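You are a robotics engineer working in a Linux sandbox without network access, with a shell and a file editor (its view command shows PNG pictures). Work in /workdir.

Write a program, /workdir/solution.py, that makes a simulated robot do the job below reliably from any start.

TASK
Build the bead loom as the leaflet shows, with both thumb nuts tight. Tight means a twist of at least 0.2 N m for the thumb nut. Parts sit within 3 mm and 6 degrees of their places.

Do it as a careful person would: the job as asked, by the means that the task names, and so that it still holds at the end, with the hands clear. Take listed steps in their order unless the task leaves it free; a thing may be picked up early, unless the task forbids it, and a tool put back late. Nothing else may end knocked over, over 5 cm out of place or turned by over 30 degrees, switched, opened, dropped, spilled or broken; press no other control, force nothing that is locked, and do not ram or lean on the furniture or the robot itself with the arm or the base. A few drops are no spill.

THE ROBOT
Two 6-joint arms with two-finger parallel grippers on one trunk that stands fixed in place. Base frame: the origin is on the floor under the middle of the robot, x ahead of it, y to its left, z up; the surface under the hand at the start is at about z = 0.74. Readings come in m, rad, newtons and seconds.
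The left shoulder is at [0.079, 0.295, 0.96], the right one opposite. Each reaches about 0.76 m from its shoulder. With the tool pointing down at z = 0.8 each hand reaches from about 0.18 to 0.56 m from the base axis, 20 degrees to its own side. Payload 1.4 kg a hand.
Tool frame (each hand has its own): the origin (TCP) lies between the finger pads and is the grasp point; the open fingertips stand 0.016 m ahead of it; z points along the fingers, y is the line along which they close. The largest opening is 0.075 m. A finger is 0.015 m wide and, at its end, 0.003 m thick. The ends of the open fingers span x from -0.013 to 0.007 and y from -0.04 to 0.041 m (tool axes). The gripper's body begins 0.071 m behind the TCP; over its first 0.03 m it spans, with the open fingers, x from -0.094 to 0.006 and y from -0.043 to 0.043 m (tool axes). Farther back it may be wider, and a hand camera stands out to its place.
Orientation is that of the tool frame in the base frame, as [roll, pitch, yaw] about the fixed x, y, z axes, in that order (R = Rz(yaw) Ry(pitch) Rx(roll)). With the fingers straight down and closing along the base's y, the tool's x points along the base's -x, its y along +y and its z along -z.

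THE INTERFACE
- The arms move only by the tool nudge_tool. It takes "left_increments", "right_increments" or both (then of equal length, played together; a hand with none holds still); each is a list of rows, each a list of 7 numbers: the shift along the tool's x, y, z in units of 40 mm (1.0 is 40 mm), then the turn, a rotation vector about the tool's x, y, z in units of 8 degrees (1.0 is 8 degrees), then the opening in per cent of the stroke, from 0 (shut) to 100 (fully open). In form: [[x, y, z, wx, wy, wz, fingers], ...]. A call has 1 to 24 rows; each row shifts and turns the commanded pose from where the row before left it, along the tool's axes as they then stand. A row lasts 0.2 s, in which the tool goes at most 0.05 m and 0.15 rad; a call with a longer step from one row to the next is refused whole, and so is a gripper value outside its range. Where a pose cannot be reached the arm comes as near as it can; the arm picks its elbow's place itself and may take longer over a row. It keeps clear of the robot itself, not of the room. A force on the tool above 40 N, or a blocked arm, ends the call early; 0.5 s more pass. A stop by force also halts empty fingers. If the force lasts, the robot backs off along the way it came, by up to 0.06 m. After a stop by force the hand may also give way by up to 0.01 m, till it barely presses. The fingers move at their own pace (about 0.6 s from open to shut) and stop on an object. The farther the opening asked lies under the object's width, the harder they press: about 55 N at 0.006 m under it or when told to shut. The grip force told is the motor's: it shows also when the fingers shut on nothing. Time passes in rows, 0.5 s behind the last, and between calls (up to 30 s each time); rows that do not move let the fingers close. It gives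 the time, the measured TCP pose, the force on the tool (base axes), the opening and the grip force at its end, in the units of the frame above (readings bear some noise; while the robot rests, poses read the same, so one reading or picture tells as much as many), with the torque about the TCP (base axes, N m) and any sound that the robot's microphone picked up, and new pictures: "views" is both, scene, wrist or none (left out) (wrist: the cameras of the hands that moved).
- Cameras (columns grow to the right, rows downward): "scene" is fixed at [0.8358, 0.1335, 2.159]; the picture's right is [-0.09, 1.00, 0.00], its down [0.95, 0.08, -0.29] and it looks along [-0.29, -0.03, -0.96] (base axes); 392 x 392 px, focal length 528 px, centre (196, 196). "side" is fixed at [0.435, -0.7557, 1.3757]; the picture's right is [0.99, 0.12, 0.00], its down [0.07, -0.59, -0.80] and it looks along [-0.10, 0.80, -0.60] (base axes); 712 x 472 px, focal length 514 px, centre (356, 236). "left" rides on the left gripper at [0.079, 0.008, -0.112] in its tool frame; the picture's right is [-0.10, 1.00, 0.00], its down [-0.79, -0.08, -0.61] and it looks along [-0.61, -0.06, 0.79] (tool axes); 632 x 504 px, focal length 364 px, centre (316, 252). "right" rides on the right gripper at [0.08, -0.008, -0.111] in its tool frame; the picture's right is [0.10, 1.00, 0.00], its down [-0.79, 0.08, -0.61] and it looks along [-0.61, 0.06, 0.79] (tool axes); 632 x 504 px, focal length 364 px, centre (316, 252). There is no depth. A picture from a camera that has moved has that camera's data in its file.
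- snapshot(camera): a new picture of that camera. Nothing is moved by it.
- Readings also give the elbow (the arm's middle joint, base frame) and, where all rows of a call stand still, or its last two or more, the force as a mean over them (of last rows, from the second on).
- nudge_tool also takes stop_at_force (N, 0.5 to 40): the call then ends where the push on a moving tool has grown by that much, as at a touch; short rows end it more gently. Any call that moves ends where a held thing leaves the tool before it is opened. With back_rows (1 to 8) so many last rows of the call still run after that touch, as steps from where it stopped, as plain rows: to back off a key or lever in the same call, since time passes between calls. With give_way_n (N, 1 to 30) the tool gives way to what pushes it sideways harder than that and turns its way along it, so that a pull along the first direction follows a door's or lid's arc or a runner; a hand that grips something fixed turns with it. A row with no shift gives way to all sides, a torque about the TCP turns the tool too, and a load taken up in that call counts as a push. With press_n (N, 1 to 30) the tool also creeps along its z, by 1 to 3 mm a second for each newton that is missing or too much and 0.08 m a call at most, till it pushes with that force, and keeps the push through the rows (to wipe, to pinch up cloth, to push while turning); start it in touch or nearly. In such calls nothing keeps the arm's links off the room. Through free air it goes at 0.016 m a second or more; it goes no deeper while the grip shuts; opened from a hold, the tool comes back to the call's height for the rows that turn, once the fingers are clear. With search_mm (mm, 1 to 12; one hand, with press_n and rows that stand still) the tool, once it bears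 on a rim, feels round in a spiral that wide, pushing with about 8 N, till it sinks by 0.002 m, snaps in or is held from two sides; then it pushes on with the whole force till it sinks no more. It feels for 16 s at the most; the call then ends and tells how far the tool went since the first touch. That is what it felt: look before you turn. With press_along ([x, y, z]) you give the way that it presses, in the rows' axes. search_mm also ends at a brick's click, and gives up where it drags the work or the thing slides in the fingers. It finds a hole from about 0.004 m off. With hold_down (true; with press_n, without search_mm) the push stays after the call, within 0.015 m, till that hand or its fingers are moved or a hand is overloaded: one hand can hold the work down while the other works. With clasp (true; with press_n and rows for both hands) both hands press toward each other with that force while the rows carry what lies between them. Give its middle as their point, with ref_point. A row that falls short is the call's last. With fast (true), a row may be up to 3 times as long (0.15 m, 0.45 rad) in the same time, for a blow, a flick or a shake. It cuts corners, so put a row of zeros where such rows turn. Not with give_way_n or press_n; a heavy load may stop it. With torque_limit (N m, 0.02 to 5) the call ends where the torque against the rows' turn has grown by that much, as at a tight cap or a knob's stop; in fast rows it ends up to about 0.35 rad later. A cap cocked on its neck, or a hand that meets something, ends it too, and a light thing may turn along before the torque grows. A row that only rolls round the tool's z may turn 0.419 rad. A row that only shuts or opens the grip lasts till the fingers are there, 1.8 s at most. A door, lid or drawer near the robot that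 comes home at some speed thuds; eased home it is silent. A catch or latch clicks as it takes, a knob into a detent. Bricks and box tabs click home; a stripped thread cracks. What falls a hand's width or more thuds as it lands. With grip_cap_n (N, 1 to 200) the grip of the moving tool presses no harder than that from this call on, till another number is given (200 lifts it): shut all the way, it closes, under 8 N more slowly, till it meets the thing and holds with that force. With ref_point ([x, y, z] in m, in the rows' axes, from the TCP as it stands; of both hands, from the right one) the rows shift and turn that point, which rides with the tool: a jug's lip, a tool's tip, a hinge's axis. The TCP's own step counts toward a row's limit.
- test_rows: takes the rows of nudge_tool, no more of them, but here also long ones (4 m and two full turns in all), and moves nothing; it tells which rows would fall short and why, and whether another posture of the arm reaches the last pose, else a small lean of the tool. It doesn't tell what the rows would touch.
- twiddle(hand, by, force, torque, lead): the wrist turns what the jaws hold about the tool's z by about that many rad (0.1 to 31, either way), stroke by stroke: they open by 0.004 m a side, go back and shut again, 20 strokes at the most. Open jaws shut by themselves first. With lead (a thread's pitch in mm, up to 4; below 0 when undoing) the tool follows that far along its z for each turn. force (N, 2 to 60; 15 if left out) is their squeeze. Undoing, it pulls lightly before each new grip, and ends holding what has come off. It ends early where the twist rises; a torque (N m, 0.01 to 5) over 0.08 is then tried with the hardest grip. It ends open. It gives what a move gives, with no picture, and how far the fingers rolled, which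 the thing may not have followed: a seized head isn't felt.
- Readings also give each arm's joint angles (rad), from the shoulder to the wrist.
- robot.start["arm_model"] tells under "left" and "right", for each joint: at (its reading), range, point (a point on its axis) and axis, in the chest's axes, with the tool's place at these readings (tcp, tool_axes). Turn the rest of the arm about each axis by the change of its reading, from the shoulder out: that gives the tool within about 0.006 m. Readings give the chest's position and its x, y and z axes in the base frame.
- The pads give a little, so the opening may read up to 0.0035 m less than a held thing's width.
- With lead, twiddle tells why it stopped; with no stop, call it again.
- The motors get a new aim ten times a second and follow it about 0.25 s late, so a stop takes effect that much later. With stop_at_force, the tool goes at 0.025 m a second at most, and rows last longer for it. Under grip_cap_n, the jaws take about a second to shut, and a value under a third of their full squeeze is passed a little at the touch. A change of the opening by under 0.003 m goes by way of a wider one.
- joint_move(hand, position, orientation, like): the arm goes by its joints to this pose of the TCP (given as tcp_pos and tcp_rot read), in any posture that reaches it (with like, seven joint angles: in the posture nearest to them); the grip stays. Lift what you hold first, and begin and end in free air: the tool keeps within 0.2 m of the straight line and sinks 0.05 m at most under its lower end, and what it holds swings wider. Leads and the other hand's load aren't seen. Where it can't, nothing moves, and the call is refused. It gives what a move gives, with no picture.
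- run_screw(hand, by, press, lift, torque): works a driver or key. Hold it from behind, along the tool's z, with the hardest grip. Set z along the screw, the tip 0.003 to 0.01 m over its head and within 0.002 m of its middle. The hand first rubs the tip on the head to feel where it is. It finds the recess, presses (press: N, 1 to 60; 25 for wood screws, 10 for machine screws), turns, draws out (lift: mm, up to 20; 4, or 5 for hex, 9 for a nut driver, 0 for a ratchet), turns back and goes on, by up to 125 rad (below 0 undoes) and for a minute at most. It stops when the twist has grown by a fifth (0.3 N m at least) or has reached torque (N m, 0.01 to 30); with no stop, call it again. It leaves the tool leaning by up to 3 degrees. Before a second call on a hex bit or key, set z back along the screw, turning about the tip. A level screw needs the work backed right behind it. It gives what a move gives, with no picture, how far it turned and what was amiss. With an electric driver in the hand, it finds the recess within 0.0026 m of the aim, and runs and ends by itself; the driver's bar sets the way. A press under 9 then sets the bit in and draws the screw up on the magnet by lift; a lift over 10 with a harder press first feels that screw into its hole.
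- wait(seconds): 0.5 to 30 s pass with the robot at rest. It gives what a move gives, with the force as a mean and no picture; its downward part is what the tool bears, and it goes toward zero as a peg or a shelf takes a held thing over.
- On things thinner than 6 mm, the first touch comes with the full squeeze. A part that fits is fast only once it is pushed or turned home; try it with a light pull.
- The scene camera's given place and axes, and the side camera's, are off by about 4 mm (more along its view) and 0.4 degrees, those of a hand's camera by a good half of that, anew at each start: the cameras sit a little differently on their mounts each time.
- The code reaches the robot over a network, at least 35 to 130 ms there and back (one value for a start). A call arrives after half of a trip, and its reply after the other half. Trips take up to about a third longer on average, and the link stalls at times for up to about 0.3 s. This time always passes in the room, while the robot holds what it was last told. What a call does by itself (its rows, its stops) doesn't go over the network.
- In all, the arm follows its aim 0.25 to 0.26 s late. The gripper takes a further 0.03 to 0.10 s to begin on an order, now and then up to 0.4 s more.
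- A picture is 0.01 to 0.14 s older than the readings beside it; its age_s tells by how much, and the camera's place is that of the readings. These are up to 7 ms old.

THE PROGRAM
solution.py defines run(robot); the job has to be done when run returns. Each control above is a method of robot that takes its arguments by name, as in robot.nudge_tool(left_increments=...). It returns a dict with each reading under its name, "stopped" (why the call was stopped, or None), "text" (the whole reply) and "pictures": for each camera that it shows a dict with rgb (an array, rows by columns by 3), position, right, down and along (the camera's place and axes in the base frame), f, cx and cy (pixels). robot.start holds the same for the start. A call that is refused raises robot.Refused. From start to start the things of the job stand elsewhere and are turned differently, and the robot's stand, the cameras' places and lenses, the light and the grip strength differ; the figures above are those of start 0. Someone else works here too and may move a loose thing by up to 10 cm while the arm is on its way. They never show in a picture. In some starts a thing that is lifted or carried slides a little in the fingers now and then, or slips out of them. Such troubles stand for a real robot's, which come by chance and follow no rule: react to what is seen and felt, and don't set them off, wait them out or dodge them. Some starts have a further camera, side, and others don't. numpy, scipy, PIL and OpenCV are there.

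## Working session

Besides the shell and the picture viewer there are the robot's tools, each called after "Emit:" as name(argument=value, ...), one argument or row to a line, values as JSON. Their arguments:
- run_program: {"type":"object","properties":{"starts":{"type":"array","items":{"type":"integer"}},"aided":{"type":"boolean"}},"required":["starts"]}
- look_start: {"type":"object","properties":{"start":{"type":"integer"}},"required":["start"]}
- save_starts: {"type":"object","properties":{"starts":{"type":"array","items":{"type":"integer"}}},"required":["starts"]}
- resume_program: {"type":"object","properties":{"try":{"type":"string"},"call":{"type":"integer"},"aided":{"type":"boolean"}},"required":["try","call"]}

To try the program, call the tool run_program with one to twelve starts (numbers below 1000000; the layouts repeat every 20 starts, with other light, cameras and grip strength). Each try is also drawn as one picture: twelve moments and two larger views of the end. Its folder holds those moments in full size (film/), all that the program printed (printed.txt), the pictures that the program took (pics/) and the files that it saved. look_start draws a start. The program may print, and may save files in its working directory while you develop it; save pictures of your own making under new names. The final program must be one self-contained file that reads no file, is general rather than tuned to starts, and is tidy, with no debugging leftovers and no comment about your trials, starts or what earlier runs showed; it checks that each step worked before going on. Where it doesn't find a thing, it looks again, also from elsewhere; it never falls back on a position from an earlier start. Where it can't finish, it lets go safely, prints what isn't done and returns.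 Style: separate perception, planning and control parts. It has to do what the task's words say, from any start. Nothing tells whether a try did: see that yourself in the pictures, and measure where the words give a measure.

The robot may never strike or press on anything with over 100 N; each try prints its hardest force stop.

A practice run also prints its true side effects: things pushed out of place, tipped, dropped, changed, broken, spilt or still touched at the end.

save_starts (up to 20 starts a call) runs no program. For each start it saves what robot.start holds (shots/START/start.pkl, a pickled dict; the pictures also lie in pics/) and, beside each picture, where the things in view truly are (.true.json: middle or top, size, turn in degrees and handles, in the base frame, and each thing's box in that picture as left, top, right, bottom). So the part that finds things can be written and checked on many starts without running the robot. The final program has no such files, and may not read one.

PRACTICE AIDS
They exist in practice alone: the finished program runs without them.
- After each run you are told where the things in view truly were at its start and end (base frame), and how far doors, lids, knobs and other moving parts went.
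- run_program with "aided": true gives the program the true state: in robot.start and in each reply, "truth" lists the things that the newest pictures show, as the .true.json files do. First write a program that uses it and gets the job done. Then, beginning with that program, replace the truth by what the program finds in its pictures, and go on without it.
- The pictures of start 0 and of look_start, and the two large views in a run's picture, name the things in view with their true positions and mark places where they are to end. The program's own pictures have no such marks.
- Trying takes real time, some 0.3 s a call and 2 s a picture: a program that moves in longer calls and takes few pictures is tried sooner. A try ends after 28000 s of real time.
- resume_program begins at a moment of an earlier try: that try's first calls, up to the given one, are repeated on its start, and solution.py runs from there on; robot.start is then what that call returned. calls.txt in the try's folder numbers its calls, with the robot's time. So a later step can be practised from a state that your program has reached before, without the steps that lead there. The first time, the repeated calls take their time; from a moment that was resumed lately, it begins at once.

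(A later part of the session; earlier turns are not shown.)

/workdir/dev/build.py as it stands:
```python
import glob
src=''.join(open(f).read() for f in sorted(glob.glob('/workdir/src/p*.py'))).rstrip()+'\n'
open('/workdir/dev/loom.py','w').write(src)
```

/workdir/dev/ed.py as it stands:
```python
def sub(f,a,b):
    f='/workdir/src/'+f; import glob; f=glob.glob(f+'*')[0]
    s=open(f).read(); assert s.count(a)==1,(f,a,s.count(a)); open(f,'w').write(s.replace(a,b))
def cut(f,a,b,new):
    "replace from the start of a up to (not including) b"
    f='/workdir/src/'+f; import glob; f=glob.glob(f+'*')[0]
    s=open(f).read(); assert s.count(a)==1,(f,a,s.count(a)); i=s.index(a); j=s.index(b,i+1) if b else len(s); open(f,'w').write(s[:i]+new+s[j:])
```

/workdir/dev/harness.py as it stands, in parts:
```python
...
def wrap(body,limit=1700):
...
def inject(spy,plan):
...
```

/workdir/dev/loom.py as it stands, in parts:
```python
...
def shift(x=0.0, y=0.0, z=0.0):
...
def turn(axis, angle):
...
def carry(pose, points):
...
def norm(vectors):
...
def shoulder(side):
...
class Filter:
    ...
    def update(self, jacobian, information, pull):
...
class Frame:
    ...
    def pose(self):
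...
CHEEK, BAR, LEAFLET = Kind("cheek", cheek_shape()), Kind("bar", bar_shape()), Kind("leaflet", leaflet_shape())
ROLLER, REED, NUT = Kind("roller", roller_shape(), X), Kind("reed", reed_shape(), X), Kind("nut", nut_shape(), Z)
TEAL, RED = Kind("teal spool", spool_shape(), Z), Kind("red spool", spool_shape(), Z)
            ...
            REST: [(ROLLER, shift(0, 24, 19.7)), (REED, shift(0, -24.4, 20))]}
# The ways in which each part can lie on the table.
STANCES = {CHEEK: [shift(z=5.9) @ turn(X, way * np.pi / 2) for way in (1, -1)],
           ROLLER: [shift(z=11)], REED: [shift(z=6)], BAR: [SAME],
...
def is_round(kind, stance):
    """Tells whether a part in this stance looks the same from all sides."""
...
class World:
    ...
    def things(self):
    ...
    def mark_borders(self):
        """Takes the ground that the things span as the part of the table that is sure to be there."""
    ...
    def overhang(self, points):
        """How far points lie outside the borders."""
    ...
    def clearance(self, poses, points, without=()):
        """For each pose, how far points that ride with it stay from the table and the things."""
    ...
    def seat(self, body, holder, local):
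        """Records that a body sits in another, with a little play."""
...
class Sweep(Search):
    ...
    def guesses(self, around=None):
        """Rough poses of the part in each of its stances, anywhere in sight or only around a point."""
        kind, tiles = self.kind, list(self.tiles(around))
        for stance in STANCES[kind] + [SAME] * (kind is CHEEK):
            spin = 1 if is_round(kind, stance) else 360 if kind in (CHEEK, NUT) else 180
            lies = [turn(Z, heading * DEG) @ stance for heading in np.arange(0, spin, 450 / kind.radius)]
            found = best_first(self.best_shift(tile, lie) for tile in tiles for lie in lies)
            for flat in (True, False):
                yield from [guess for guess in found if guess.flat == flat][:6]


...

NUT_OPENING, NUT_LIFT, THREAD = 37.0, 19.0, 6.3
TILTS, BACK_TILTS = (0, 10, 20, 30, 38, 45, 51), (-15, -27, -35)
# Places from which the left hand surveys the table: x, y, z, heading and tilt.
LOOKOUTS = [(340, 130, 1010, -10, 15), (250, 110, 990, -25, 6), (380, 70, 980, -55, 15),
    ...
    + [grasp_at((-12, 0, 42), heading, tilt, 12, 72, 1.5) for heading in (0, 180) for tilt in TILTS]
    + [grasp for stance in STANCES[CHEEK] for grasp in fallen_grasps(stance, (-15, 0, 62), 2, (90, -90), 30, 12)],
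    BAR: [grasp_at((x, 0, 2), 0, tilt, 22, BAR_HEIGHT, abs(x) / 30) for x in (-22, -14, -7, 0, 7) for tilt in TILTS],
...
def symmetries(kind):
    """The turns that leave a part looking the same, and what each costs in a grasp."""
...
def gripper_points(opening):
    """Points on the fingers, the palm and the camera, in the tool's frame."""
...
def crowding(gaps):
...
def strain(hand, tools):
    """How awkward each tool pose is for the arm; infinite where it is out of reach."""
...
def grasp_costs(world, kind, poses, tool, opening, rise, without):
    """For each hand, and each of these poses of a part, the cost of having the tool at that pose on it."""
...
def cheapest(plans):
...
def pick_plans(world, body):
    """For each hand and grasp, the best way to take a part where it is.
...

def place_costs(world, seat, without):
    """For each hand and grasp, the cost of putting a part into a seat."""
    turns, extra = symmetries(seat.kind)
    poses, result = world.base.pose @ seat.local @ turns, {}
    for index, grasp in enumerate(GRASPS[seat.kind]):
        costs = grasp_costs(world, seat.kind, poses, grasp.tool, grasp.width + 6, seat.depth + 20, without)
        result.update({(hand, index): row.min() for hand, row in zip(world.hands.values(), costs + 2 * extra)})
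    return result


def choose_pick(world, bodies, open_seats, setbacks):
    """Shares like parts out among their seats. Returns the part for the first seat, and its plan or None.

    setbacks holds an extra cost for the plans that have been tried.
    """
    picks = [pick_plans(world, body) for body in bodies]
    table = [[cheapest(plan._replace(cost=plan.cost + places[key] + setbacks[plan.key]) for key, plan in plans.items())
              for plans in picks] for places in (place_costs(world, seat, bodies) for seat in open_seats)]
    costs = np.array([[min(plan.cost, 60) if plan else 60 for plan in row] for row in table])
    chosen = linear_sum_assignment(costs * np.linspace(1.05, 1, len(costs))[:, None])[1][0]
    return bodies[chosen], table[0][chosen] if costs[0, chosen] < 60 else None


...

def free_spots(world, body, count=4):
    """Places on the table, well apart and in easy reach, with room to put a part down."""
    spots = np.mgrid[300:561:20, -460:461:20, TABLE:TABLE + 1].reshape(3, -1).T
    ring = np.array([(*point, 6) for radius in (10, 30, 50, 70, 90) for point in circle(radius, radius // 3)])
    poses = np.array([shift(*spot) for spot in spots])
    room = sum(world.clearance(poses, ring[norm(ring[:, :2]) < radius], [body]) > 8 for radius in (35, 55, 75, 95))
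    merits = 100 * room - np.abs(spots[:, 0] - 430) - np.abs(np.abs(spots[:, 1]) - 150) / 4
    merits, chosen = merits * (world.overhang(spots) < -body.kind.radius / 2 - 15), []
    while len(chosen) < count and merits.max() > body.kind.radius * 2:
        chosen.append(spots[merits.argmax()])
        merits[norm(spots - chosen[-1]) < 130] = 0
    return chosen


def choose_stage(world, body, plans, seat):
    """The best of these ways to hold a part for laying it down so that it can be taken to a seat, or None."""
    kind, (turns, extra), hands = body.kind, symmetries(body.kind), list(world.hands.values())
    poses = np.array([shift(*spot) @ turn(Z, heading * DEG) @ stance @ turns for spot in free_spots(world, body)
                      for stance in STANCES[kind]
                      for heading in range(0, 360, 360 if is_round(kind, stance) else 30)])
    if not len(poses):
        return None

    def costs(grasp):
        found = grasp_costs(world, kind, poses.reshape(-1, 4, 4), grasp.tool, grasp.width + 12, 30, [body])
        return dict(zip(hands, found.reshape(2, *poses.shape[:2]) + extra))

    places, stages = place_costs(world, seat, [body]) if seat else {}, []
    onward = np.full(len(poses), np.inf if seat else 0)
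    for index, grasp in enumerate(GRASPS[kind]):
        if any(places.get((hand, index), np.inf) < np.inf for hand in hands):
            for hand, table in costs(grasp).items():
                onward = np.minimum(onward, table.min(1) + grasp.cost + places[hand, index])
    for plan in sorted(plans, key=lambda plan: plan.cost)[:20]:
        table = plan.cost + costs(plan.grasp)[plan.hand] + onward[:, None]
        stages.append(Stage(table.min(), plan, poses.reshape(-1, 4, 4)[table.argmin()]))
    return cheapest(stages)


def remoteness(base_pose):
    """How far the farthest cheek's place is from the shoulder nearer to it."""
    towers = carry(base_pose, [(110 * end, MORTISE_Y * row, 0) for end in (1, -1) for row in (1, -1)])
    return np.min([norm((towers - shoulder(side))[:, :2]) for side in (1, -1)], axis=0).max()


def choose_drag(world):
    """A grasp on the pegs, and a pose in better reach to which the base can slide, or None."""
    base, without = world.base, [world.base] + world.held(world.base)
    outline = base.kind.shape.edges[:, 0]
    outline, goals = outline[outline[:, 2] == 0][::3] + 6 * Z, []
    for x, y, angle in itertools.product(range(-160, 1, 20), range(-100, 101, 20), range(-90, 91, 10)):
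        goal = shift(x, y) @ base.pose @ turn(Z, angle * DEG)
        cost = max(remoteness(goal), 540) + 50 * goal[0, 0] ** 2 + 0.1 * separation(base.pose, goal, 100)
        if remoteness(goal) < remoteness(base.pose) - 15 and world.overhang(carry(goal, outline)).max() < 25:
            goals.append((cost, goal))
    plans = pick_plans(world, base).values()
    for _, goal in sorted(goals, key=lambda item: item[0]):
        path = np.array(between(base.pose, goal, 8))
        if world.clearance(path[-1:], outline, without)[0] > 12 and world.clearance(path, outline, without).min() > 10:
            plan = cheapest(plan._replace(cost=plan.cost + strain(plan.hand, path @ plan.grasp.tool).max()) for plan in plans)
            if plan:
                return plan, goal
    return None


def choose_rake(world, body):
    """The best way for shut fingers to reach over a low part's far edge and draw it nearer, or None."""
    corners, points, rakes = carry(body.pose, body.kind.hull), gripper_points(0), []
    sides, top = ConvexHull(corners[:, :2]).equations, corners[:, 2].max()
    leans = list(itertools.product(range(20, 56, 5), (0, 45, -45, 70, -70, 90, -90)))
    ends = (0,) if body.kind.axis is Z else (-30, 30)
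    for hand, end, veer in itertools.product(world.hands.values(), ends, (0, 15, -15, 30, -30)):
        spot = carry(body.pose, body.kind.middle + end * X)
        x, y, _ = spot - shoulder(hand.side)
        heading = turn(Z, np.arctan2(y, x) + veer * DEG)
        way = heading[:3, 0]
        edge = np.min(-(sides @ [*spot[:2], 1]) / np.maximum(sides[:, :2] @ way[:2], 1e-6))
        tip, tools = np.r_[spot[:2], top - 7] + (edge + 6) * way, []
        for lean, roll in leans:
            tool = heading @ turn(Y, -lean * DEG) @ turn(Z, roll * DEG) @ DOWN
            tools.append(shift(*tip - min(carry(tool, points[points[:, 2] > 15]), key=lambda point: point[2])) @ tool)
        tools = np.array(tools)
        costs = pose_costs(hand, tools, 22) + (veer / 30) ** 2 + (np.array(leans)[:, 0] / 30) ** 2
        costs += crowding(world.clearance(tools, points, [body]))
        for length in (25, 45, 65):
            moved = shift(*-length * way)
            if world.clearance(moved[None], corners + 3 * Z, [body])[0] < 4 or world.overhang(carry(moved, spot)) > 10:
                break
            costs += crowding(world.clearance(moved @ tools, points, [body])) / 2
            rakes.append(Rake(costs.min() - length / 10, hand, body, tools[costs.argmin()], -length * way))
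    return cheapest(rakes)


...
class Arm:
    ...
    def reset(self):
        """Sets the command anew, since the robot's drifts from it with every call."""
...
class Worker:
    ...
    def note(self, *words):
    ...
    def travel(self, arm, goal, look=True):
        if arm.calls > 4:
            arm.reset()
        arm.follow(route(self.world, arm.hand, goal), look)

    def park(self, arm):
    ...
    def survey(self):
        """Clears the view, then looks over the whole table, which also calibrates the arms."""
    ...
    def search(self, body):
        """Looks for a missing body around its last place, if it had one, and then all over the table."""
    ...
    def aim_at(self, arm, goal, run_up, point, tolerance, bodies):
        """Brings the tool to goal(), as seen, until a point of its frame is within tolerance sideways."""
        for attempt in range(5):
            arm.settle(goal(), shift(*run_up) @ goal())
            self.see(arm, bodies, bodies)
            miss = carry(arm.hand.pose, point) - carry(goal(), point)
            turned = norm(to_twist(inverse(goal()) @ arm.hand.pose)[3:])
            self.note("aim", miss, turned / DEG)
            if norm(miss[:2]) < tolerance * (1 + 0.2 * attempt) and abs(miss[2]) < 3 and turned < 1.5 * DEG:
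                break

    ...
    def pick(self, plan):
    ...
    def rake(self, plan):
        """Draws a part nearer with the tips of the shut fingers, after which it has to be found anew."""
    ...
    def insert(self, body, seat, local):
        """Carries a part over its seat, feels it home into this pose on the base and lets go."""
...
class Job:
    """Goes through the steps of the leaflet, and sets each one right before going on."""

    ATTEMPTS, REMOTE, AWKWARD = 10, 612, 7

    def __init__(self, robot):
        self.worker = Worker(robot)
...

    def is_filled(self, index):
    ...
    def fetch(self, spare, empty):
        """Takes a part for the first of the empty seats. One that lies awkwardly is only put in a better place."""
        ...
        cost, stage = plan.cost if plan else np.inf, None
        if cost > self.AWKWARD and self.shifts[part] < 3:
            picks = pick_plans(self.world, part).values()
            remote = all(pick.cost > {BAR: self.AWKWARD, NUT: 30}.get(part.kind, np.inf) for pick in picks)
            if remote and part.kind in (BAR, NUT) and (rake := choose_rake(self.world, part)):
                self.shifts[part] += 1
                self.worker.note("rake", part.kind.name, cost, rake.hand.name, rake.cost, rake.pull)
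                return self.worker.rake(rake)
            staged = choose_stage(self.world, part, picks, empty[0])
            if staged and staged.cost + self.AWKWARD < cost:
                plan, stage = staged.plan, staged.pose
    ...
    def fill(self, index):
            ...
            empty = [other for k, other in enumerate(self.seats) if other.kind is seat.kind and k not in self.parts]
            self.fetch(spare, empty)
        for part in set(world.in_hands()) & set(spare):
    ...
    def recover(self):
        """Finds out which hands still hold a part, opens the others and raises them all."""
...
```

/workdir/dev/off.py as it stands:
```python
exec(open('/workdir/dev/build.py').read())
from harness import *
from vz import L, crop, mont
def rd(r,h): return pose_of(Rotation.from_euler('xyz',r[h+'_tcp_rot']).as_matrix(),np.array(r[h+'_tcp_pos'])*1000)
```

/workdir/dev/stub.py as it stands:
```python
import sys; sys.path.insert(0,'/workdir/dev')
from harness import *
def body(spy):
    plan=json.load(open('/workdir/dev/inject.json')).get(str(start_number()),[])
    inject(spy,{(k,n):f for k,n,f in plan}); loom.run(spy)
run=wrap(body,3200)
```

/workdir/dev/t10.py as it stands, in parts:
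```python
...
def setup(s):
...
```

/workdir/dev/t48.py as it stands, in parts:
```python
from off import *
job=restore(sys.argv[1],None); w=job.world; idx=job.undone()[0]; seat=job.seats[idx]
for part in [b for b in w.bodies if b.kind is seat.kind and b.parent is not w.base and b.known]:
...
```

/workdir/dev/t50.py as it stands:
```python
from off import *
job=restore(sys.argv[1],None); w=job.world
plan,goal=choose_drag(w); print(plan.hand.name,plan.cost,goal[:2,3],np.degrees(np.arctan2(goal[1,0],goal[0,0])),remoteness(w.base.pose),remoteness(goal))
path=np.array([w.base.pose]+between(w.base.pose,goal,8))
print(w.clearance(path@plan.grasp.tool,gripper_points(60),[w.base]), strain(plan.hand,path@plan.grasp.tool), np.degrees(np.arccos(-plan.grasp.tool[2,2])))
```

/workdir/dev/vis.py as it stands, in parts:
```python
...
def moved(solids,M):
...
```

```bash
cd /workdir; cat > /tmp/e1.py <<'E'
import sys; sys.path.insert(0,'/workdir/dev')
from ed import *
sub('p4','STANCES = {CHEEK: [shift(z=5.9) @ turn(X, way * np.pi / 2) for way in (1, -1)],','STANCES = {CHEEK: [shift(z=TENON)] + [shift(z=5.9) @ turn(X, way * np.pi / 2) for way in (1, -1)],')
sub('p4','in which each part can lie on the table','in which each part can stand or lie on the table')
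sub('p5','for stance in STANCES[kind] + [SAME] * (kind is CHEEK):','for stance in STANCES[kind]:')
sub('p6','for stance in STANCES[CHEEK] for grasp','for stance in STANCES[CHEEK][1:] for grasp')
cut('p6','def place_costs(','def choose_pick(','''def place_costs(world, seat, without):
    """For each hand and grasp, the cost of putting a part into a seat. A cheek held from its face may swivel."""
    turns, extra = symmetries(seat.kind)
    poses, result = world.base.pose @ seat.local @ turns, {}
    for index, grasp in enumerate(GRASPS[seat.kind]):
        costs = grasp_costs(world, seat.kind, poses, grasp.tool, grasp.width + 6, seat.depth + 20, without)
        costs += 2 * extra + 20 * (seat.kind is CHEEK and grasp.tool[2, 2] > -0.6)
        result.update({(hand, index): row.min() for hand, row in zip(world.hands.values(), costs)})
    return result


''')
cut('p6','def choose_stage(','def remoteness(','''def staging_poses(world, body):
    """Poses in all of a part's stances in which it has room on the table."""
    kind = body.kind
    lies = [turn(Z, heading * DEG) @ shift(*-carry(stance, kind.middle)[:2]) @ stance for stance in STANCES[kind]
            for heading in range(0, 360, 360 if is_round(kind, stance) else 30)]
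    poses = np.reshape([shift(*spot) @ lie for spot in free_spots(world, body) for lie in lies], (-1, 4, 4))
    return poses[world.clearance(shift(z=3) @ poses, kind.shape.edges[::3, 0], [body]) > 8]


def choose_stage(world, body, plans, seat):
    """The best of these ways to hold a part for laying it down, or None.

    If a seat is given, the part has to get there afterwards, at once or by being laid down once more.
    """
    kind, (turns, extra), hands = body.kind, symmetries(body.kind), list(world.hands.values())
    poses = staging_poses(world, body)[:, None] @ turns
    if not len(poses):
        return None

    def costs(grasp):
        found = grasp_costs(world, kind, poses.reshape(-1, 4, 4), grasp.tool, grasp.width + 12, 30, [body])
        return found.reshape(len(hands), *poses.shape[:2]) + extra

    onward, stages = np.zeros(len(poses)), []
    if seat:
        places = place_costs(world, seat, [body])
        seating = np.array([[[places[hand, index]] for hand in hands] for index in range(len(GRASPS[kind]))])
        holding = np.array([costs(grasp).min(2) + grasp.cost for grasp in GRASPS[kind]])
        relaying = (holding + (holding + seating).min((0, 1))).min(2, keepdims=True) + RELAY
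        onward = (holding + np.minimum(seating, relaying)).min((0, 1))
    for plan in sorted(plans, key=lambda plan: plan.cost)[:20]:
        table = plan.cost + costs(plan.grasp)[hands.index(plan.hand)] + onward[:, None]
        stages.append(Stage(table.min() + RELAY, plan, poses.reshape(-1, 4, 4)[table.argmin()]))
    return cheapest(stages)


''')
sub('p6','NUT_OPENING, NUT_LIFT, THREAD = 37.0, 19.0, 6.3\n','NUT_OPENING, NUT_LIFT, THREAD = 37.0, 19.0, 6.3\nRELAY = 7  # the cost of laying a part down and taking it again\n')
sub('p6','def free_spots(world, body, count=4):','def free_spots(world, body, count=5):')
sub('p6','merits.max() > body.kind.radius * 2:','merits.max() > body.kind.radius:')
sub('p6','merits[norm(spots - chosen[-1]) < 130] = 0','merits[norm(spots - chosen[-1]) < 90] = 0')
sub('p6','''            plan = cheapest(plan._replace(cost=plan.cost + strain(plan.hand, path @ plan.grasp.tool).max()) for plan in plans)
            if plan:
''','''            if plan := cheapest(dragging(plan, path @ plan.grasp.tool) for plan in plans):
''')
sub('p6','''    plans = pick_plans(world, base).values()
''','''
    def dragging(plan, tools):
        gaps = world.clearance(tools, gripper_points(plan.grasp.width), without)
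        return plan._replace(cost=plan.cost + (strain(plan.hand, tools) + crowding(gaps - 12)).max())

    plans = pick_plans(world, base).values()
''')
sub('p8','ATTEMPTS, REMOTE, AWKWARD = 10, 612, 7','ATTEMPTS, REMOTE = 12, 612')
sub('p8','if cost > self.AWKWARD and self.shifts[part] < 3:','if cost > RELAY and self.shifts[part] < 6:')
sub('p8','{BAR: self.AWKWARD, NUT: 30}','{BAR: RELAY, NUT: 30}')
sub('p8','if remote and part.kind in (BAR, NUT) and (rake','if remote and part.kind in (BAR, NUT) and self.shifts[part] < 3 and (rake')
sub('p8','if staged and staged.cost + self.AWKWARD < cost:','if staged and staged.cost < cost:')
sub('p8','self.fetch(spare, empty)','self.fetch([body for body in spare if body.origin is not None] or spare, empty)')
sub('p8','''        for attempt in range(5):
            arm.settle''','''        arm.reset()
        for attempt in range(5):
            arm.settle''')
E
python /tmp/e1.py && cd dev && sed -i 's/job=restore(sys.argv\[1\],None); w=job.world; idx/job=restore(sys.argv[1],None); w=job.world; idx/; s/^    pl=place.*$//' t48.py && python t48.py ../runs/027_start200/ck_090.pkl | sed 's/np.float64//g'; python t50.py ../runs/027_start202/ck_020.pkl; cat t10.py
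```

```text
[[  0.9  -0.1  -0.5 327.7]
 [ -0.5  -0.2  -0.9 240. ]
 [ -0.    1.   -0.2 760.2]
 [  0.    0.    0.    1. ]] 0
[('r', 29, (2.1), 8), ('l', 39, (2.2), 8), ('l', 40, (2.3), 8), ('l', 28, (2.4), 8), ('l', 35, (2.5), 8), ('l', 29, (2.5), 8), ('l', 41, (2.6), 8), ('l', 36, (3.0), 8), ('l', 37, (3.4), 8), ('l', 42, (3.8), 8), ('r', 30, (5.3), 8), ('l', 43, (6.1), 8), ('l', 30, (6.5), 8), ('l', 38, (7.9), 8)]
spots [array([ 420., -260.,  740.]), array([360.,  40., 740.])]
((18.149306901463632), array([[  0.5,  -0.9,   0. , 364.5],
       [  0.9,   0.5,   0. ,  47.8],
       [  0. ,   0. ,   1. , 753. ],
       [  0. ,   0. ,   0. ,   1. ]])) 0.9761362075805664
right 7.477328323698542 [522.4 -47.6] 14.265517332689285 676.3035385864645 626.2548173809071
[20.3 20.3 20.3 20.3 20.4 19.9 19.8 19.9 19.8] [2.3 2.1 2.  2.  1.9 1.8 1.8 1.7 1.7] 45.0
from off import *
LEAF={0:(688,84,15),1:(696,50,9),2:(795,-2,-3),3:(738,68,-8),9:(681,21,-9),10:(664,23,-3),13:(684,212,-1),15:(618,67,-3),18:(662,61,1),19:(729,68,-6)}
def setup(s):
    w=World(); init_truth(w,s)
    if s in LEAF: w.bodies[1].put_on_table(shift(*LEAF[s][:2],TABLE)@turn(Z,LEAF[s][2]*DEG))
    w.mark_borders(); return w
if __name__=='__main__':
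  for s in map(int,sys.argv[1:]):
    w=setup(s); out=[]; t=time.time()
    if remoteness(w.base.pose)>612:
        p,g=choose_drag(w); out.append('drag%s %.0f %s%.1f %.0fs'%(g[:2,3],np.degrees(np.arctan2(g[1,0],g[0,0])),p.hand.name[0],p.cost,time.time()-t))
        if g is not None: w.base.local=g; out.append('%.0f'%remoteness(w.base.pose))
    S=seats(w.base.pose)
    for i,seat in enumerate(S):
        free=[b for b in w.bodies if b.kind is seat.kind and b.parent is not w.base]
        b,p=choose_pick(w,free,[x for x in S[i:] if x.kind is seat.kind],Counter())
        out.append('%s%s%.1f'%(seat.kind.name[:2],p.hand.name[0].upper(),p.cost) if p else seat.kind.name[:2]+'---')
        if (not p or p.cost>6) and seat.kind in(BAR,NUT):
            r=choose_rake(w,b); out.append('rake(%s)'%(r and '%s %.1f %s tilt %.0f'%(r.hand.name[0],r.cost,r.pull[:2],np.degrees(np.arccos(-r.tool[2,2])))))
        if not p or p.cost>7:
            t1=time.time(); st=choose_stage(w,b,pick_plans(w,b).values(),seat); out.append('stage(%s %.0fs)'%(st and '%.1f'%st.cost,time.time()-t1))
        w.seat(b,w.base,seat.local)
        if seat.kind is NUT:
            st=choose_strokes(w,b,w.base.pose@shift(z=-THREAD)@seat.local); out.append('[%s%d:%d]'%(st[0].name[0],st[1],st[2][0]-st[2][-1]) if st else '[---]')
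    print(s,' '.join(out),'%.0fs'%(time.time()-t))
```

```bash
cd /workdir/dev; sed -i 's/    if remoteness(w.base.pose)>612:/    for _ in range(4):\n        if remoteness(w.base.pose)<=612 or not choose_drag(w): break/' t10.py; (python t10.py 0 1 2 3 4 5 6 7 8 9 > /tmp/a.txt &  sleep 2; python t10.py 10 11 12 13 14 15 16 17 18 19 > /tmp/b.txt; wait); cat /tmp/a.txt /tmp/b.txt
```

```text
0 chL1.5 chL1.5 chR1.3 chL0.5 baL0.2 baR1.2 nuL0.0 [l20:160] nuL0.2 [l20:165] roL0.2 roR0.4 reL0.1 reR0.9 teL0.9 reL0.1 11s
1 chL2.0 chL0.7 chR0.8 chL0.2 baL0.3 baR0.8 nuL0.8 [l20:160] nuR0.1 [l20:165] roL0.3 roR0.4 reL0.2 reR0.3 teL0.9 reL0.3 14s
2 drag[520. -43.] 15 l10.3 2s 627 drag[500. -23.] -45 r10.1 3s 596 chL1.2 chR0.4 chR2.2 chR0.6 baL1.0 baR1.6 nuL0.1 [l20:160] nuR1.0 [r25:115] roL0.7 roR1.7 reL0.4 reR1.1 teR0.0 reL3.1 16s
3 chL1.1 chL1.2 chL5.0 chR3.5 baL0.3 baR0.7 nuL0.2 [l20:160] nuR3.0 [r20:120] roL0.7 roR0.3 reL0.5 reR0.4 teR0.9 reL3.7 11s
4 chL0.4 chL0.6 chR0.7 chR0.3 baL0.3 baR0.2 nuL2.2 [l20:160] nuR0.1 [r20:160] roL0.2 roR0.7 reL0.2 reR0.4 teR0.4 reL0.2 11s
5 chL0.6 chL3.8 chR1.3 chL3.7 baL12.5 rake(l -5.2 [-63.3 -14.6] tilt 30) stage(8.4 1s) baR0.8 nuL0.1 [l20:160] nuR0.2 [r20:100] roL0.8 roR0.3 reL0.6 reR0.4 teR0.8 reL2.1 14s
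6 chL0.3 chL0.3 chR0.8 chR0.3 baL0.5 baR0.3 nuL0.0 [l20:160] nuR0.5 [r20:120] roL0.2 roR0.3 reL0.2 reR0.2 teR0.8 reL1.6 14s
7 chL1.8 chL1.4 chR0.6 chR0.3 baL0.5 baR0.2 nuL0.1 [l20:160] nuR0.1 [r20:160] roL0.2 roR0.2 reL0.2 reR0.2 teR0.4 reL2.4 12s
8 chL1.6 chL0.7 chL5.2 chR2.4 baL0.5 baR0.4 nuL0.0 [l20:160] nuR0.4 [r20:120] roL0.9 roR0.8 reL0.2 reR0.5 teR0.9 reL1.6 12s
9 chL0.8 chL0.4 chR0.4 chR0.4 baL0.4 baR0.5 nuL0.2 [l20:160] nuR0.1 [r20:160] roL0.2 roR0.2 reL0.2 reR0.2 teR0.0 reL1.9 14s
10 chL0.5 chL0.4 chR0.6 chR0.3 baL0.3 baR0.7 nuL0.1 [l20:160] nuL1.2 [r20:160] roL0.2 roR0.2 reL0.2 reR0.2 teR0.4 reL0.1 12s
11 chL0.6 chL0.4 chR1.1 chR0.2 baL0.7 baR0.7 nuL0.0 [l20:160] nu--- rake(l -0.7 [-35.6  54.4] tilt 50) stage(None 5s) [r20:160] roL1.2 roR3.6 reL2.4 reR1.6 teR0.7 reL0.1 18s
12 chL2.4 chL0.5 chR1.3 chL0.4 baL0.5 baR2.9 nuL0.3 [l20:160] nuR0.1 [l20:165] roL0.2 roR0.3 reL0.1 reR0.2 teR1.3 reL0.1 13s
13 chL0.8 chL1.1 chL2.1 chR0.6 baL0.2 ba--- rake(l -4.2 [-57.7 -30. ] tilt 40) stage(None 1s) nuL0.4 [l20:170] nuR0.4 [l25:150] roL0.5 roR20.0 stage(28.3 5s) reL0.5 reR5.9 teR1.5 reL0.2 19s
14 chL1.2 chL0.2 chR0.4 chR0.2 baL0.2 baR0.4 nuL0.1 [l20:140] nuR0.1 [r20:160] roL0.2 roR0.2 reL0.2 reR0.2 teR0.4 reL2.3 11s
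15 chL0.4 chL0.7 chR2.0 chR0.4 baL0.8 baL7.4 rake(l -0.4 [-4.7 64.8] tilt 25) stage(9.9 1s) nuL0.1 [l20:160] nuR0.4 [l20:165] roL0.2 roR0.5 reL0.1 reR0.7 teR1.0 reL0.0 18s
16 chL0.6 chL0.9 chR1.6 chL1.6 baL0.4 baR1.3 nuL0.1 [l20:160] nuR0.4 [r20:95] roL0.2 roR0.2 reL0.1 reR0.6 teL0.0 reL2.6 12s
17 chL0.3 chL0.4 chR1.6 chR1.3 baL0.3 baR0.4 nuL0.1 [l20:160] nuR2.6 [r20:160] roL1.9 roR0.2 reL2.6 reR0.2 teR0.4 reL0.1 14s
18 chL0.7 chL0.7 chR0.3 chR0.2 baL0.4 baR0.5 nuL0.1 [l20:160] nuR0.1 [r20:160] roL0.3 roR0.2 reL0.3 reR0.1 teR2.3 reL0.5 14s
19 chL1.8 chR1.0 chR1.4 chR0.6 baL3.2 baR1.1 nuL0.1 [l20:150] nuR0.4 [r25:85] roL0.4 roR1.0 reL0.4 reR1.1 teR0.4 reL4.2 13s
```

```bash
cd /workdir; grep -E '\] (plan|rake|stage|TROUBLE)' runs/026_start111/log.txt | cut -c1-100 | tr '\n' ';'; echo; cd dev; python - <<'E'
from t10 import *
w=setup(11)
for b in w.bodies:
    if b.kind is NUT: print(b.pose[:3,3],[norm((b.pose[:3,3]-shoulder(s))[:2]) for s in(1,-1)],[(h.name[0],i,round(p.cost,1),p.gap) for (h,i),p in pick_plans(w,b).items()][:5])
for b in w.things(): print(b.kind.name,b.pose[:2,3],end='; ')
E
```

```text
[20 63s] plan cheek left 0.57 8 30;[38 104s] plan cheek left 0.42 8 30;[55 140s] plan cheek right 0.86 8 30;[76 192s] plan cheek right 0.24 8 30;[95 235s] plan bar left 0.56 8 22;[115 276s] plan bar right 0.85 8 22;[133 316s] plan nut right 10.56 8 26;[220 562s] plan nut right 0.06 8 26;[302 791s] plan roller left 0.82 8 22;[324 838s] plan roller right 3.69 8 22;[346 887s] plan reed left 2.16 8 12;[365 929s] plan reed right 1.51 8 12;[385 973s] plan teal spool right 0.48 8 34;[403 1008s] plan red spool left 0.17 8 34;
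[349.  61. 740.] [np.float64(375.022665981671), np.float64(462.43053532395544)] [('l', 0, np.float64(0.4), 8), ('r', 0, np.float64(0.5), 8), ('l', 1, np.float64(0.0), 8), ('r', 1, np.float64(0.0), 8), ('l', 2, np.float64(0.0), 8)]
[672.  -9. 740.] [np.float64(685.5836929215864), np.float64(677.661419884591)] []
base [487.  65.]; rest [650.6 276.4]; roller [646. 300.]; reed [655.2 252.5]; rest [ 648.8 -111.3]; roller [643. -88.]; reed [ 654.7 -135. ]; stand [431.5 344.1]; cheek [429.8 368.1]; cheek [433.2 320.2]; stand [ 451.2 -185.3]; cheek [ 457.4 -162.1]; cheek [ 445.  -208.5]; bar [457. 523.]; bar [ 373. -374.]; teal spool [ 507. -338.]; red spool [336. 180.]; nut [349.  61.]; nut [672.  -9.]; 
```

```bash
cd /workdir; grep -l 'rake nut' runs/*/log.txt; f=$(grep -l 'rake nut' runs/*/log.txt | tail -1); grep -A22 -m1 'rake nut' $f | cut -c1-170
```

```text
runs/020_start31/log.txt
[224 546s] rake nut 10.38 left -1.76 [-35.   54.8  -0. ]
[227 557s]    see l nut 0.78/86 | bad:  | hand [ 1.2 -0.8 -0.7]
[228 559s]    see l nut 0.72/87 | bad:  | hand [-0.3  0.3 -0.1]
[228 559s] aim [-0.4 -3.1  5.1] 0.47
[229 561s]    see l nut 0.72/87 | bad:  | hand [ 0.2 -0.   0.2]
[229 561s] aim [-2.3 -2.9  1.8] 0.23
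[230 563s]    see l nut 0.71/87 | bad:  | hand [-0.   0.1 -0.2]
[230 563s] aim [-2.6 -2.8 -1.2] 0.48
[231 564s]    see l nut 0.76/87 | bad:  | hand [-0.3 -0.  -0.2]
[231 564s] aim [ 2.6 -2.   6.6] 0.80
[232 566s]    see l nut 0.73/87 | bad:  | hand [ 0.3 -0.2  0.2]
[232 566s] aim [-2.  -0.7 -2.5] 0.40
[233 568s]    see l nut 0.66/77 | bad:  | hand [-0.4  0.2 -0.2]
[233 568s] rake from [-1.4 -0.6 -0.1]
[234 572s] rake to [-34.2  53.5   1.4]
[234 572s] LOST nut [633.2  39.3 740.4]
[234 572s]    see l  | bad:  | hand [0.4 0.4 0.1]
[235 574s] done 7
[238 582s]    see l  | bad:  | hand [ 1.3 -0.5 -0.1]
[238 582s] found nut [664.7 -10.7 740. ] 0.00
[238 582s] plan nut left 6.55 8 26
[239 585s]    see l nut 0.56/69 | bad: rolle 0.34/109 | hand [2.2 0.5 0.5]
[239 585s] TROUBLE the nut has moved
```

```bash
cd /workdir; python dev/m.py 3 0.9 170,120,780,620 020_start31:227,233,234 && echo ok
```

```text
ok
```

View /workdir/view/m.png

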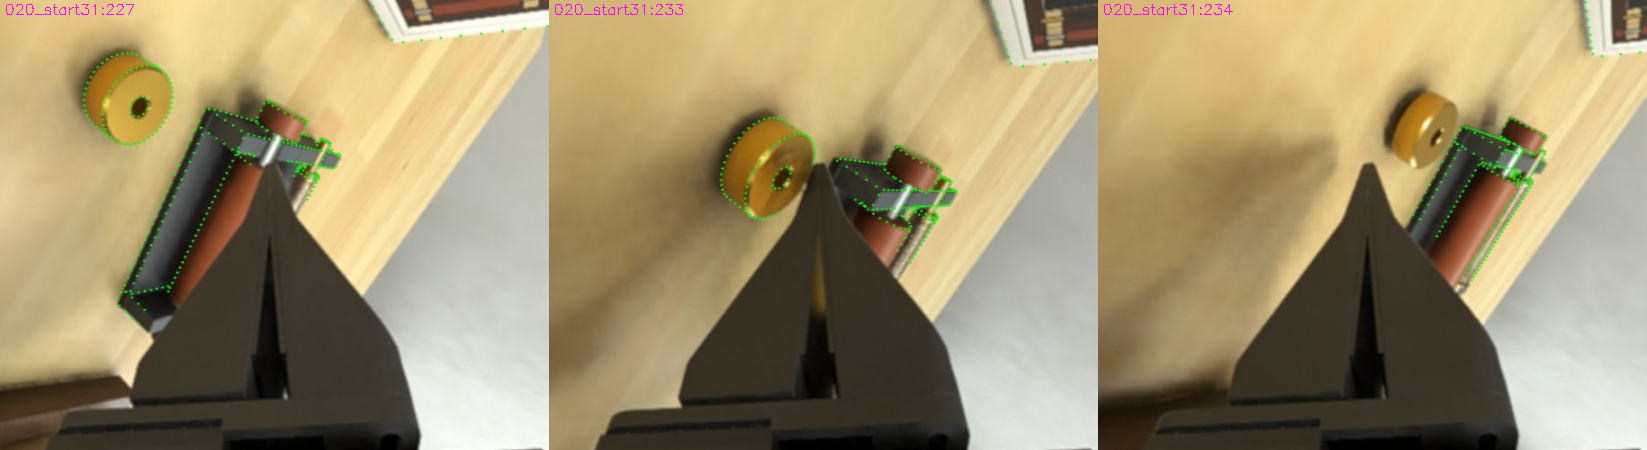

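```bash
cd /workdir; cat > /tmp/e1.py <<'E'
import sys; sys.path.insert(0,'/workdir/dev')
from ed import *
sub('p6','''    leans = list(itertools.product(range(20, 56, 5), (0, 45, -45, 70, -70, 90, -90)))
    ends = (0,) if body.kind.axis is Z else (-30, 30)
''','''    ends, rolls = ((0,), (90, -90)) if body.kind.axis is Z else ((-30, 30), (0, 45, -45, 70, -70, 90, -90))
    leans = list(itertools.product(LEANS, rolls))
''')
sub('p6','RELAY = 7 ','LEANS = range(20, 71, 5)\nRELAY = 7 ')
sub('p6','''draw it nearer, or None."""''','''draw it nearer, or None.

    A round part slides off a finger unless its flat side faces the pull.
    """''')
sub('p8','if remote and part.kind in (BAR, NUT) and self.shifts','if remote and not part.parent and self.shifts')
E
python /tmp/e1.py; python dev/build.py; cat > solution.py <<'E'
import sys; sys.path.insert(0,'/workdir/dev')
from harness import *
def body(spy):
    job=Job(spy); w=job.world; wk=job.worker; wk.survey(); w.mark_borders()
    def true(b): return min(([round(v*1000) for v in t['centre']]+[t['tilt']] for c in spy.log[-3:] for t in c[3].get('truth') or [] if b.kind.name[-3:] in t['name']),key=lambda c:norm(np.array(c[:2])-b.pose[:2,3]),default=None)
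    for b in [b for b in w.things() if b.kind.axis is Z]:
        loom.LEANS=range(50,71,5) if b.kind is NUT else range(55,71,5)
        r=choose_rake(w,b)
        if not r: print(b.kind.name,'none'); continue
        try:
            p=b.pose[:2,3]; wk.rake(r); wk.search(b)
            print(b.kind.name,r.hand.name,'cost %.1f lean %.0f'%(r.cost,np.degrees(np.arccos(-r.tool[2,2]))),p,r.pull[:2],'moved',b.pose[:2,3]-p,b.known,true(b))
        except Trouble as e: print(e); job.recover()
run=wrap(body,900)
E
cd dev; python - <<'E'
from t10 import *
w=setup(11); b=[b for b in w.bodies if b.kind is NUT][1]
for kind_b in (b,[b for b in w.bodies if b.kind is RED][0]):
  p0=kind_b.local
  for x in (672,690,705,720,735,750):
    kind_b.local=shift(x,30,740) if kind_b is b else shift(x+45,430,740); r=choose_rake(w,kind_b)
    print(kind_b.kind.name,round(min(norm((kind_b.pose[:3,3]-shoulder(s))[:2]) for s in(1,-1))),min([round(p.cost,1) for p in pick_plans(w,kind_b).values()],default=None),r and (r.hand.name,round(r.cost,1),r.pull,round(np.degrees(np.arccos(-r.tool[2,2])))))
  kind_b.local=p0
E
```

```text
nut 669 10.6 ('left', np.float64(-3.2), array([-64.2,  10. ,  -0. ]), 45)
nut 685 None ('left', np.float64(-2.5), array([-59.7,  25.6,  -0. ]), 55)
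nut 699 None ('left', np.float64(-1.8), array([-60. ,  25.1,  -0. ]), 60)
nut 713 None ('left', np.float64(-0.9), array([-64.5,   8.2,  -0. ]), 60)
nut 727 None ('left', np.float64(3.7), array([-64.5,   7.7,  -0. ]), 60)
nut 741 None None
red spool 670 2.6 None
red spool 687 3.2 None
red spool 702 4.9 None
red spool 717 12.1 None
red spool 732 None None
red spool 746 None None
```

Emit:
run_program(
  starts=[211,201,203],
  aided=true,
)

```text
start 211: the program ran to its end; ended at 200 s after 65 calls; force stops 0; side effects: none; picture: runs/028_start211/film.png
truly, at the start (base frame, m): loom base middle [0.487, 0.065, 0.766], turned -92.0 degrees; loom cheek middle [0.421, 0.367, 0.785], turned 4.0 degrees; loom cheek middle [0.424, 0.32, 0.785], turned 4.0 degrees; warp roller middle [0.646, 0.3, 0.76], turned -79.0 degrees; spring reed middle [0.655, 0.252, 0.76], turned -79.0 degrees; clamp bar middle [0.457, 0.523, 0.745], turned -152.0 degrees; teal thread spool middle [0.507, -0.338, 0.758], turned 13.0 degrees; loom cheek middle [0.449, -0.16, 0.785], turned -15.0 degrees; loom cheek middle [0.436, -0.206, 0.785], turned -15.0 degrees; warp roller middle [0.643, -0.088, 0.76], turned -76.0 degrees; spring reed middle [0.655, -0.136, 0.76], turned -76.0 degrees; clamp bar middle [0.373, -0.374, 0.745], turned 4.0 degrees; red thread spool middle [0.336, 0.18, 0.758], turned 112.0 degrees; thumb nut middle [0.349, 0.061, 0.747], turned -56.0 degrees; thumb nut middle [0.672, -0.009, 0.747], turned 60.0 degrees; cheek stand middle [0.432, 0.344, 0.748], turned 4.0 degrees
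truly, at the end (base frame, m): loom base middle [0.487, 0.065, 0.766], turned -92.0 degrees; loom cheek middle [0.421, 0.367, 0.785], turned 4.0 degrees; loom cheek middle [0.424, 0.32, 0.785], turned 4.0 degrees; warp roller middle [0.646, 0.3, 0.76], turned -79.0 degrees; spring reed middle [0.655, 0.252, 0.76], turned -79.0 degrees; clamp bar middle [0.457, 0.523, 0.745], turned -152.0 degrees; teal thread spool middle [0.443, -0.334, 0.758], turned 13.0 degrees; loom cheek middle [0.449, -0.16, 0.785], turned -15.0 degrees; loom cheek middle [0.436, -0.206, 0.785], turned -15.0 degrees; warp roller middle [0.643, -0.088, 0.76], turned -76.0 degrees; spring reed middle [0.655, -0.136, 0.76], turned -76.0 degrees; clamp bar middle [0.373, -0.374, 0.745], turned 4.0 degrees; red thread spool middle [0.324, 0.139, 0.758], turned 111.0 degrees; thumb nut middle [0.326, 0.014, 0.747], turned -57.0 degrees; thumb nut middle [0.62, 0.036, 0.747], turned 60.0 degrees; roller rest middle [0.649, -0.111, 0.751], turned -76.0 degrees
teal spool right cost -2.9 lean 55 [ 498.6 -358.4] [-64.4   8.6] moved [-64.6   5.5] True [443, -334, 758, 0]
red spool right cost -2.6 lean 55 [342.2 163.9] [-18.3 -62.4] moved [-13.5 -40.2] True [324, 139, 758, 0]
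nut right cost -1.1 lean 50 [351.2  44.2] [-19.2 -40.7] moved [-24.8 -45.2] True [326, 14, 747, 0]
nut left cost -2.0 lean 55 [671.4 -34.7] [-47.   44.9] moved [-50.2  46.3] True [620, 36, 747, 0]

start 201: the program ran to its end; ended at 165 s after 51 calls; force stops 0; side effects: none; picture: runs/028_start201/film.png
truly, at the start (base frame, m): loom base middle [0.455, 0.099, 0.766], turned -93.0 degrees; loom cheek middle [0.352, 0.404, 0.785], turned -21.0 degrees; loom cheek middle [0.334, 0.359, 0.785], turned -21.0 degrees; warp roller middle [0.507, 0.401, 0.76], turned -114.0 degrees; spring reed middle [0.488, 0.356, 0.76], turned -114.0 degrees; clamp bar middle [0.412, 0.504, 0.745], turned 83.0 degrees; teal thread spool middle [0.599, 0.04, 0.758], turned -59.0 degrees; loom cheek middle [0.334, -0.142, 0.785], turned -15.0 degrees; loom cheek middle [0.322, -0.188, 0.785], turned -15.0 degrees; warp roller middle [0.503, -0.144, 0.76], turned -93.0 degrees; spring reed middle [0.5, -0.192, 0.76], turned -93.0 degrees; clamp bar middle [0.349, -0.313, 0.745], turned 175.0 degrees; red thread spool middle [0.591, 0.254, 0.758], turned -4.0 degrees; thumb nut middle [0.62, 0.171, 0.747], turned 67.0 degrees; thumb nut middle [0.549, -0.325, 0.747], turned 90.0 degrees; cheek stand middle [0.351, 0.378, 0.748], turned -21.0 degrees
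truly, at the end (base frame, m): loom base middle [0.455, 0.099, 0.766], turned -93.0 degrees; loom cheek middle [0.352, 0.404, 0.785], turned -21.0 degrees; loom cheek middle [0.334, 0.359, 0.785], turned -21.0 degrees; warp roller middle [0.507, 0.401, 0.76], turned -114.0 degrees; spring reed middle [0.488, 0.356, 0.76], turned -114.0 degrees; clamp bar middle [0.412, 0.504, 0.745], turned 83.0 degrees; teal thread spool middle [0.545, 0.063, 0.758], turned -60.0 degrees; loom cheek middle [0.334, -0.142, 0.785], turned -15.0 degrees; loom cheek middle [0.322, -0.188, 0.785], turned -15.0 degrees; warp roller middle [0.503, -0.144, 0.76], turned -93.0 degrees; spring reed middle [0.5, -0.192, 0.76], turned -93.0 degrees; clamp bar middle [0.349, -0.313, 0.745], turned 175.0 degrees; red thread spool middle [0.557, 0.239, 0.758], turned -5.0 degrees; thumb nut middle [0.62, 0.171, 0.747], turned 67.0 degrees; thumb nut middle [0.477, -0.323, 0.747], turned 91.0 degrees; roller rest middle [0.502, -0.167, 0.751], turned -93.0 degrees
teal spool left cost -2.9 lean 55 [595.2  39.2] [-58.4  28.5] moved [-54.5  23.9] True [545, 63, 758, 0]
red spool left cost 0.7 lean 55 [587.  253.8] [-40.8 -19. ] moved [-34.8 -15.1] True [557, 239, 758, 0]
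nut none
nut right cost -3.5 lean 50 [ 543. -326.] [-64.9   3.5] moved [-71.4   2.6] True [477, -323, 747, 0]

start 203: the program ran to its end; ended at 179 s after 60 calls; force stops 0; side effects: none; picture: runs/028_start203/film.png
truly, at the start (base frame, m): loom base middle [0.515, 0.041, 0.766], turned -90.0 degrees; loom cheek middle [0.432, 0.337, 0.785], turned -10.0 degrees; loom cheek middle [0.424, 0.289, 0.785], turned -10.0 degrees; warp roller middle [0.621, 0.316, 0.76], turned -93.0 degrees; spring reed middle [0.619, 0.268, 0.76], turned -93.0 degrees; clamp bar middle [0.473, 0.463, 0.745], turned 150.0 degrees; teal thread spool middle [0.519, -0.406, 0.758], turned 138.0 degrees; loom cheek middle [0.403, -0.196, 0.785], turned 31.0 degrees; loom cheek middle [0.427, -0.237, 0.785], turned 31.0 degrees; warp roller middle [0.567, -0.237, 0.76], turned -64.0 degrees; spring reed middle [0.588, -0.281, 0.76], turned -64.0 degrees; clamp bar middle [0.385, -0.366, 0.745], turned -164.0 degrees; red thread spool middle [0.714, 0.409, 0.758], turned 160.0 degrees; thumb nut middle [0.319, 0.356, 0.747], turned 161.0 degrees; thumb nut middle [0.653, -0.077, 0.747], turned -160.0 degrees; cheek stand middle [0.437, 0.311, 0.748], turned -10.0 degrees
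truly, at the end (base frame, m): loom base middle [0.515, 0.041, 0.766], turned -90.0 degrees; loom cheek middle [0.432, 0.337, 0.785], turned -10.0 degrees; loom cheek middle [0.424, 0.289, 0.785], turned -10.0 degrees; warp roller middle [0.621, 0.316, 0.76], turned -93.0 degrees; spring reed middle [0.619, 0.268, 0.76], turned -93.0 degrees; clamp bar middle [0.473, 0.463, 0.745], turned 150.0 degrees; teal thread spool middle [0.47, -0.397, 0.758], turned 135.0 degrees; loom cheek middle [0.403, -0.196, 0.785], turned 31.0 degrees; loom cheek middle [0.427, -0.237, 0.785], turned 31.0 degrees; warp roller middle [0.567, -0.237, 0.76], turned -64.0 degrees; spring reed middle [0.588, -0.281, 0.76], turned -64.0 degrees; clamp bar middle [0.385, -0.366, 0.745], turned -164.0 degrees; red thread spool middle [0.657, 0.397, 0.758], turned 158.0 degrees; thumb nut middle [0.308, 0.292, 0.747], turned 161.0 degrees; thumb nut middle [0.624, -0.112, 0.747], turned -160.0 degrees; cheek stand middle [0.437, 0.311, 0.748], turned -10.0 degrees
teal spool right cost -2.9 lean 55 [ 533.8 -401.9] [-63.5  13.7] moved [-49.9   9.2] True [470, -397, 758, 0]
red spool left cost -2.8 lean 55 [726.5 417.9] [-64.  -11.3] moved [-56.9 -11.8] True [661, 398, 758, 0]
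nut right cost 2.3 lean 55 [666.1 -71. ] [-28.5 -34.8] moved [-29.2 -35. ] True [627, -108, 749, 23]
nut right cost -0.2 lean 60 [329.6 362.9] [ -8.1 -64.5] moved [-10.2 -63.7] True [308, 292, 747, 0]
```

```bash
cd /workdir; cat > /tmp/e1.py <<'E'
import sys; sys.path.insert(0,'/workdir/dev')
from ed import *
sub('p6','''            if world.clearance(moved[None], corners + 3 * Z, [body])[0] < 4 or world.overhang(carry(moved, spot)) > 10:
''','''            astray = world.overhang(carry(moved, spot)) > max(world.overhang(spot), 10)
            if astray or world.clearance(moved[None], corners + 3 * Z, [body])[0] < 4:
''')
sub('p6','list(itertools.product(LEANS, rolls))','list(itertools.product(range(20, 71, 5), rolls))')
sub('p6','LEANS = range(20, 71, 5)\n','')
cut('p8','            remote = all(pick.cost','                self.shifts[part] += 1\n                self.worker.note("rake"','''            easiest = min((pick.cost for pick in picks), default=np.inf)
            rake = easiest > RELAY and not part.parent and self.shifts[part] < 3 and choose_rake(self.world, part)
            if rake and rake.cost + RELAY < easiest:
''')
E
python /tmp/e1.py; python dev/build.py; cp dev/stub.py solution.py; python - <<'E'
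import json,random
random.seed(2); d={}
for s in range(206,260):
    r=lambda: round(random.choice([random.uniform(.3,.5),random.uniform(.2,.4),random.uniform(.45,.75)]),2)
    k=random.choice([1,2]); 
    d[s]=[['cheek',k,r()],['cheek',k+4,r()],[random.choice(['bar','nut']),random.choice([1,2]),r()],[random.choice(['roller','reed']),random.choice([1,2]),r()]]
d[220]=[['cheek',2,json.load(open('dev/inject.json'))['200'][0][2]]]
json.dump(d,open('dev/inject.json','w'))
E
```

```text
(no output)
```

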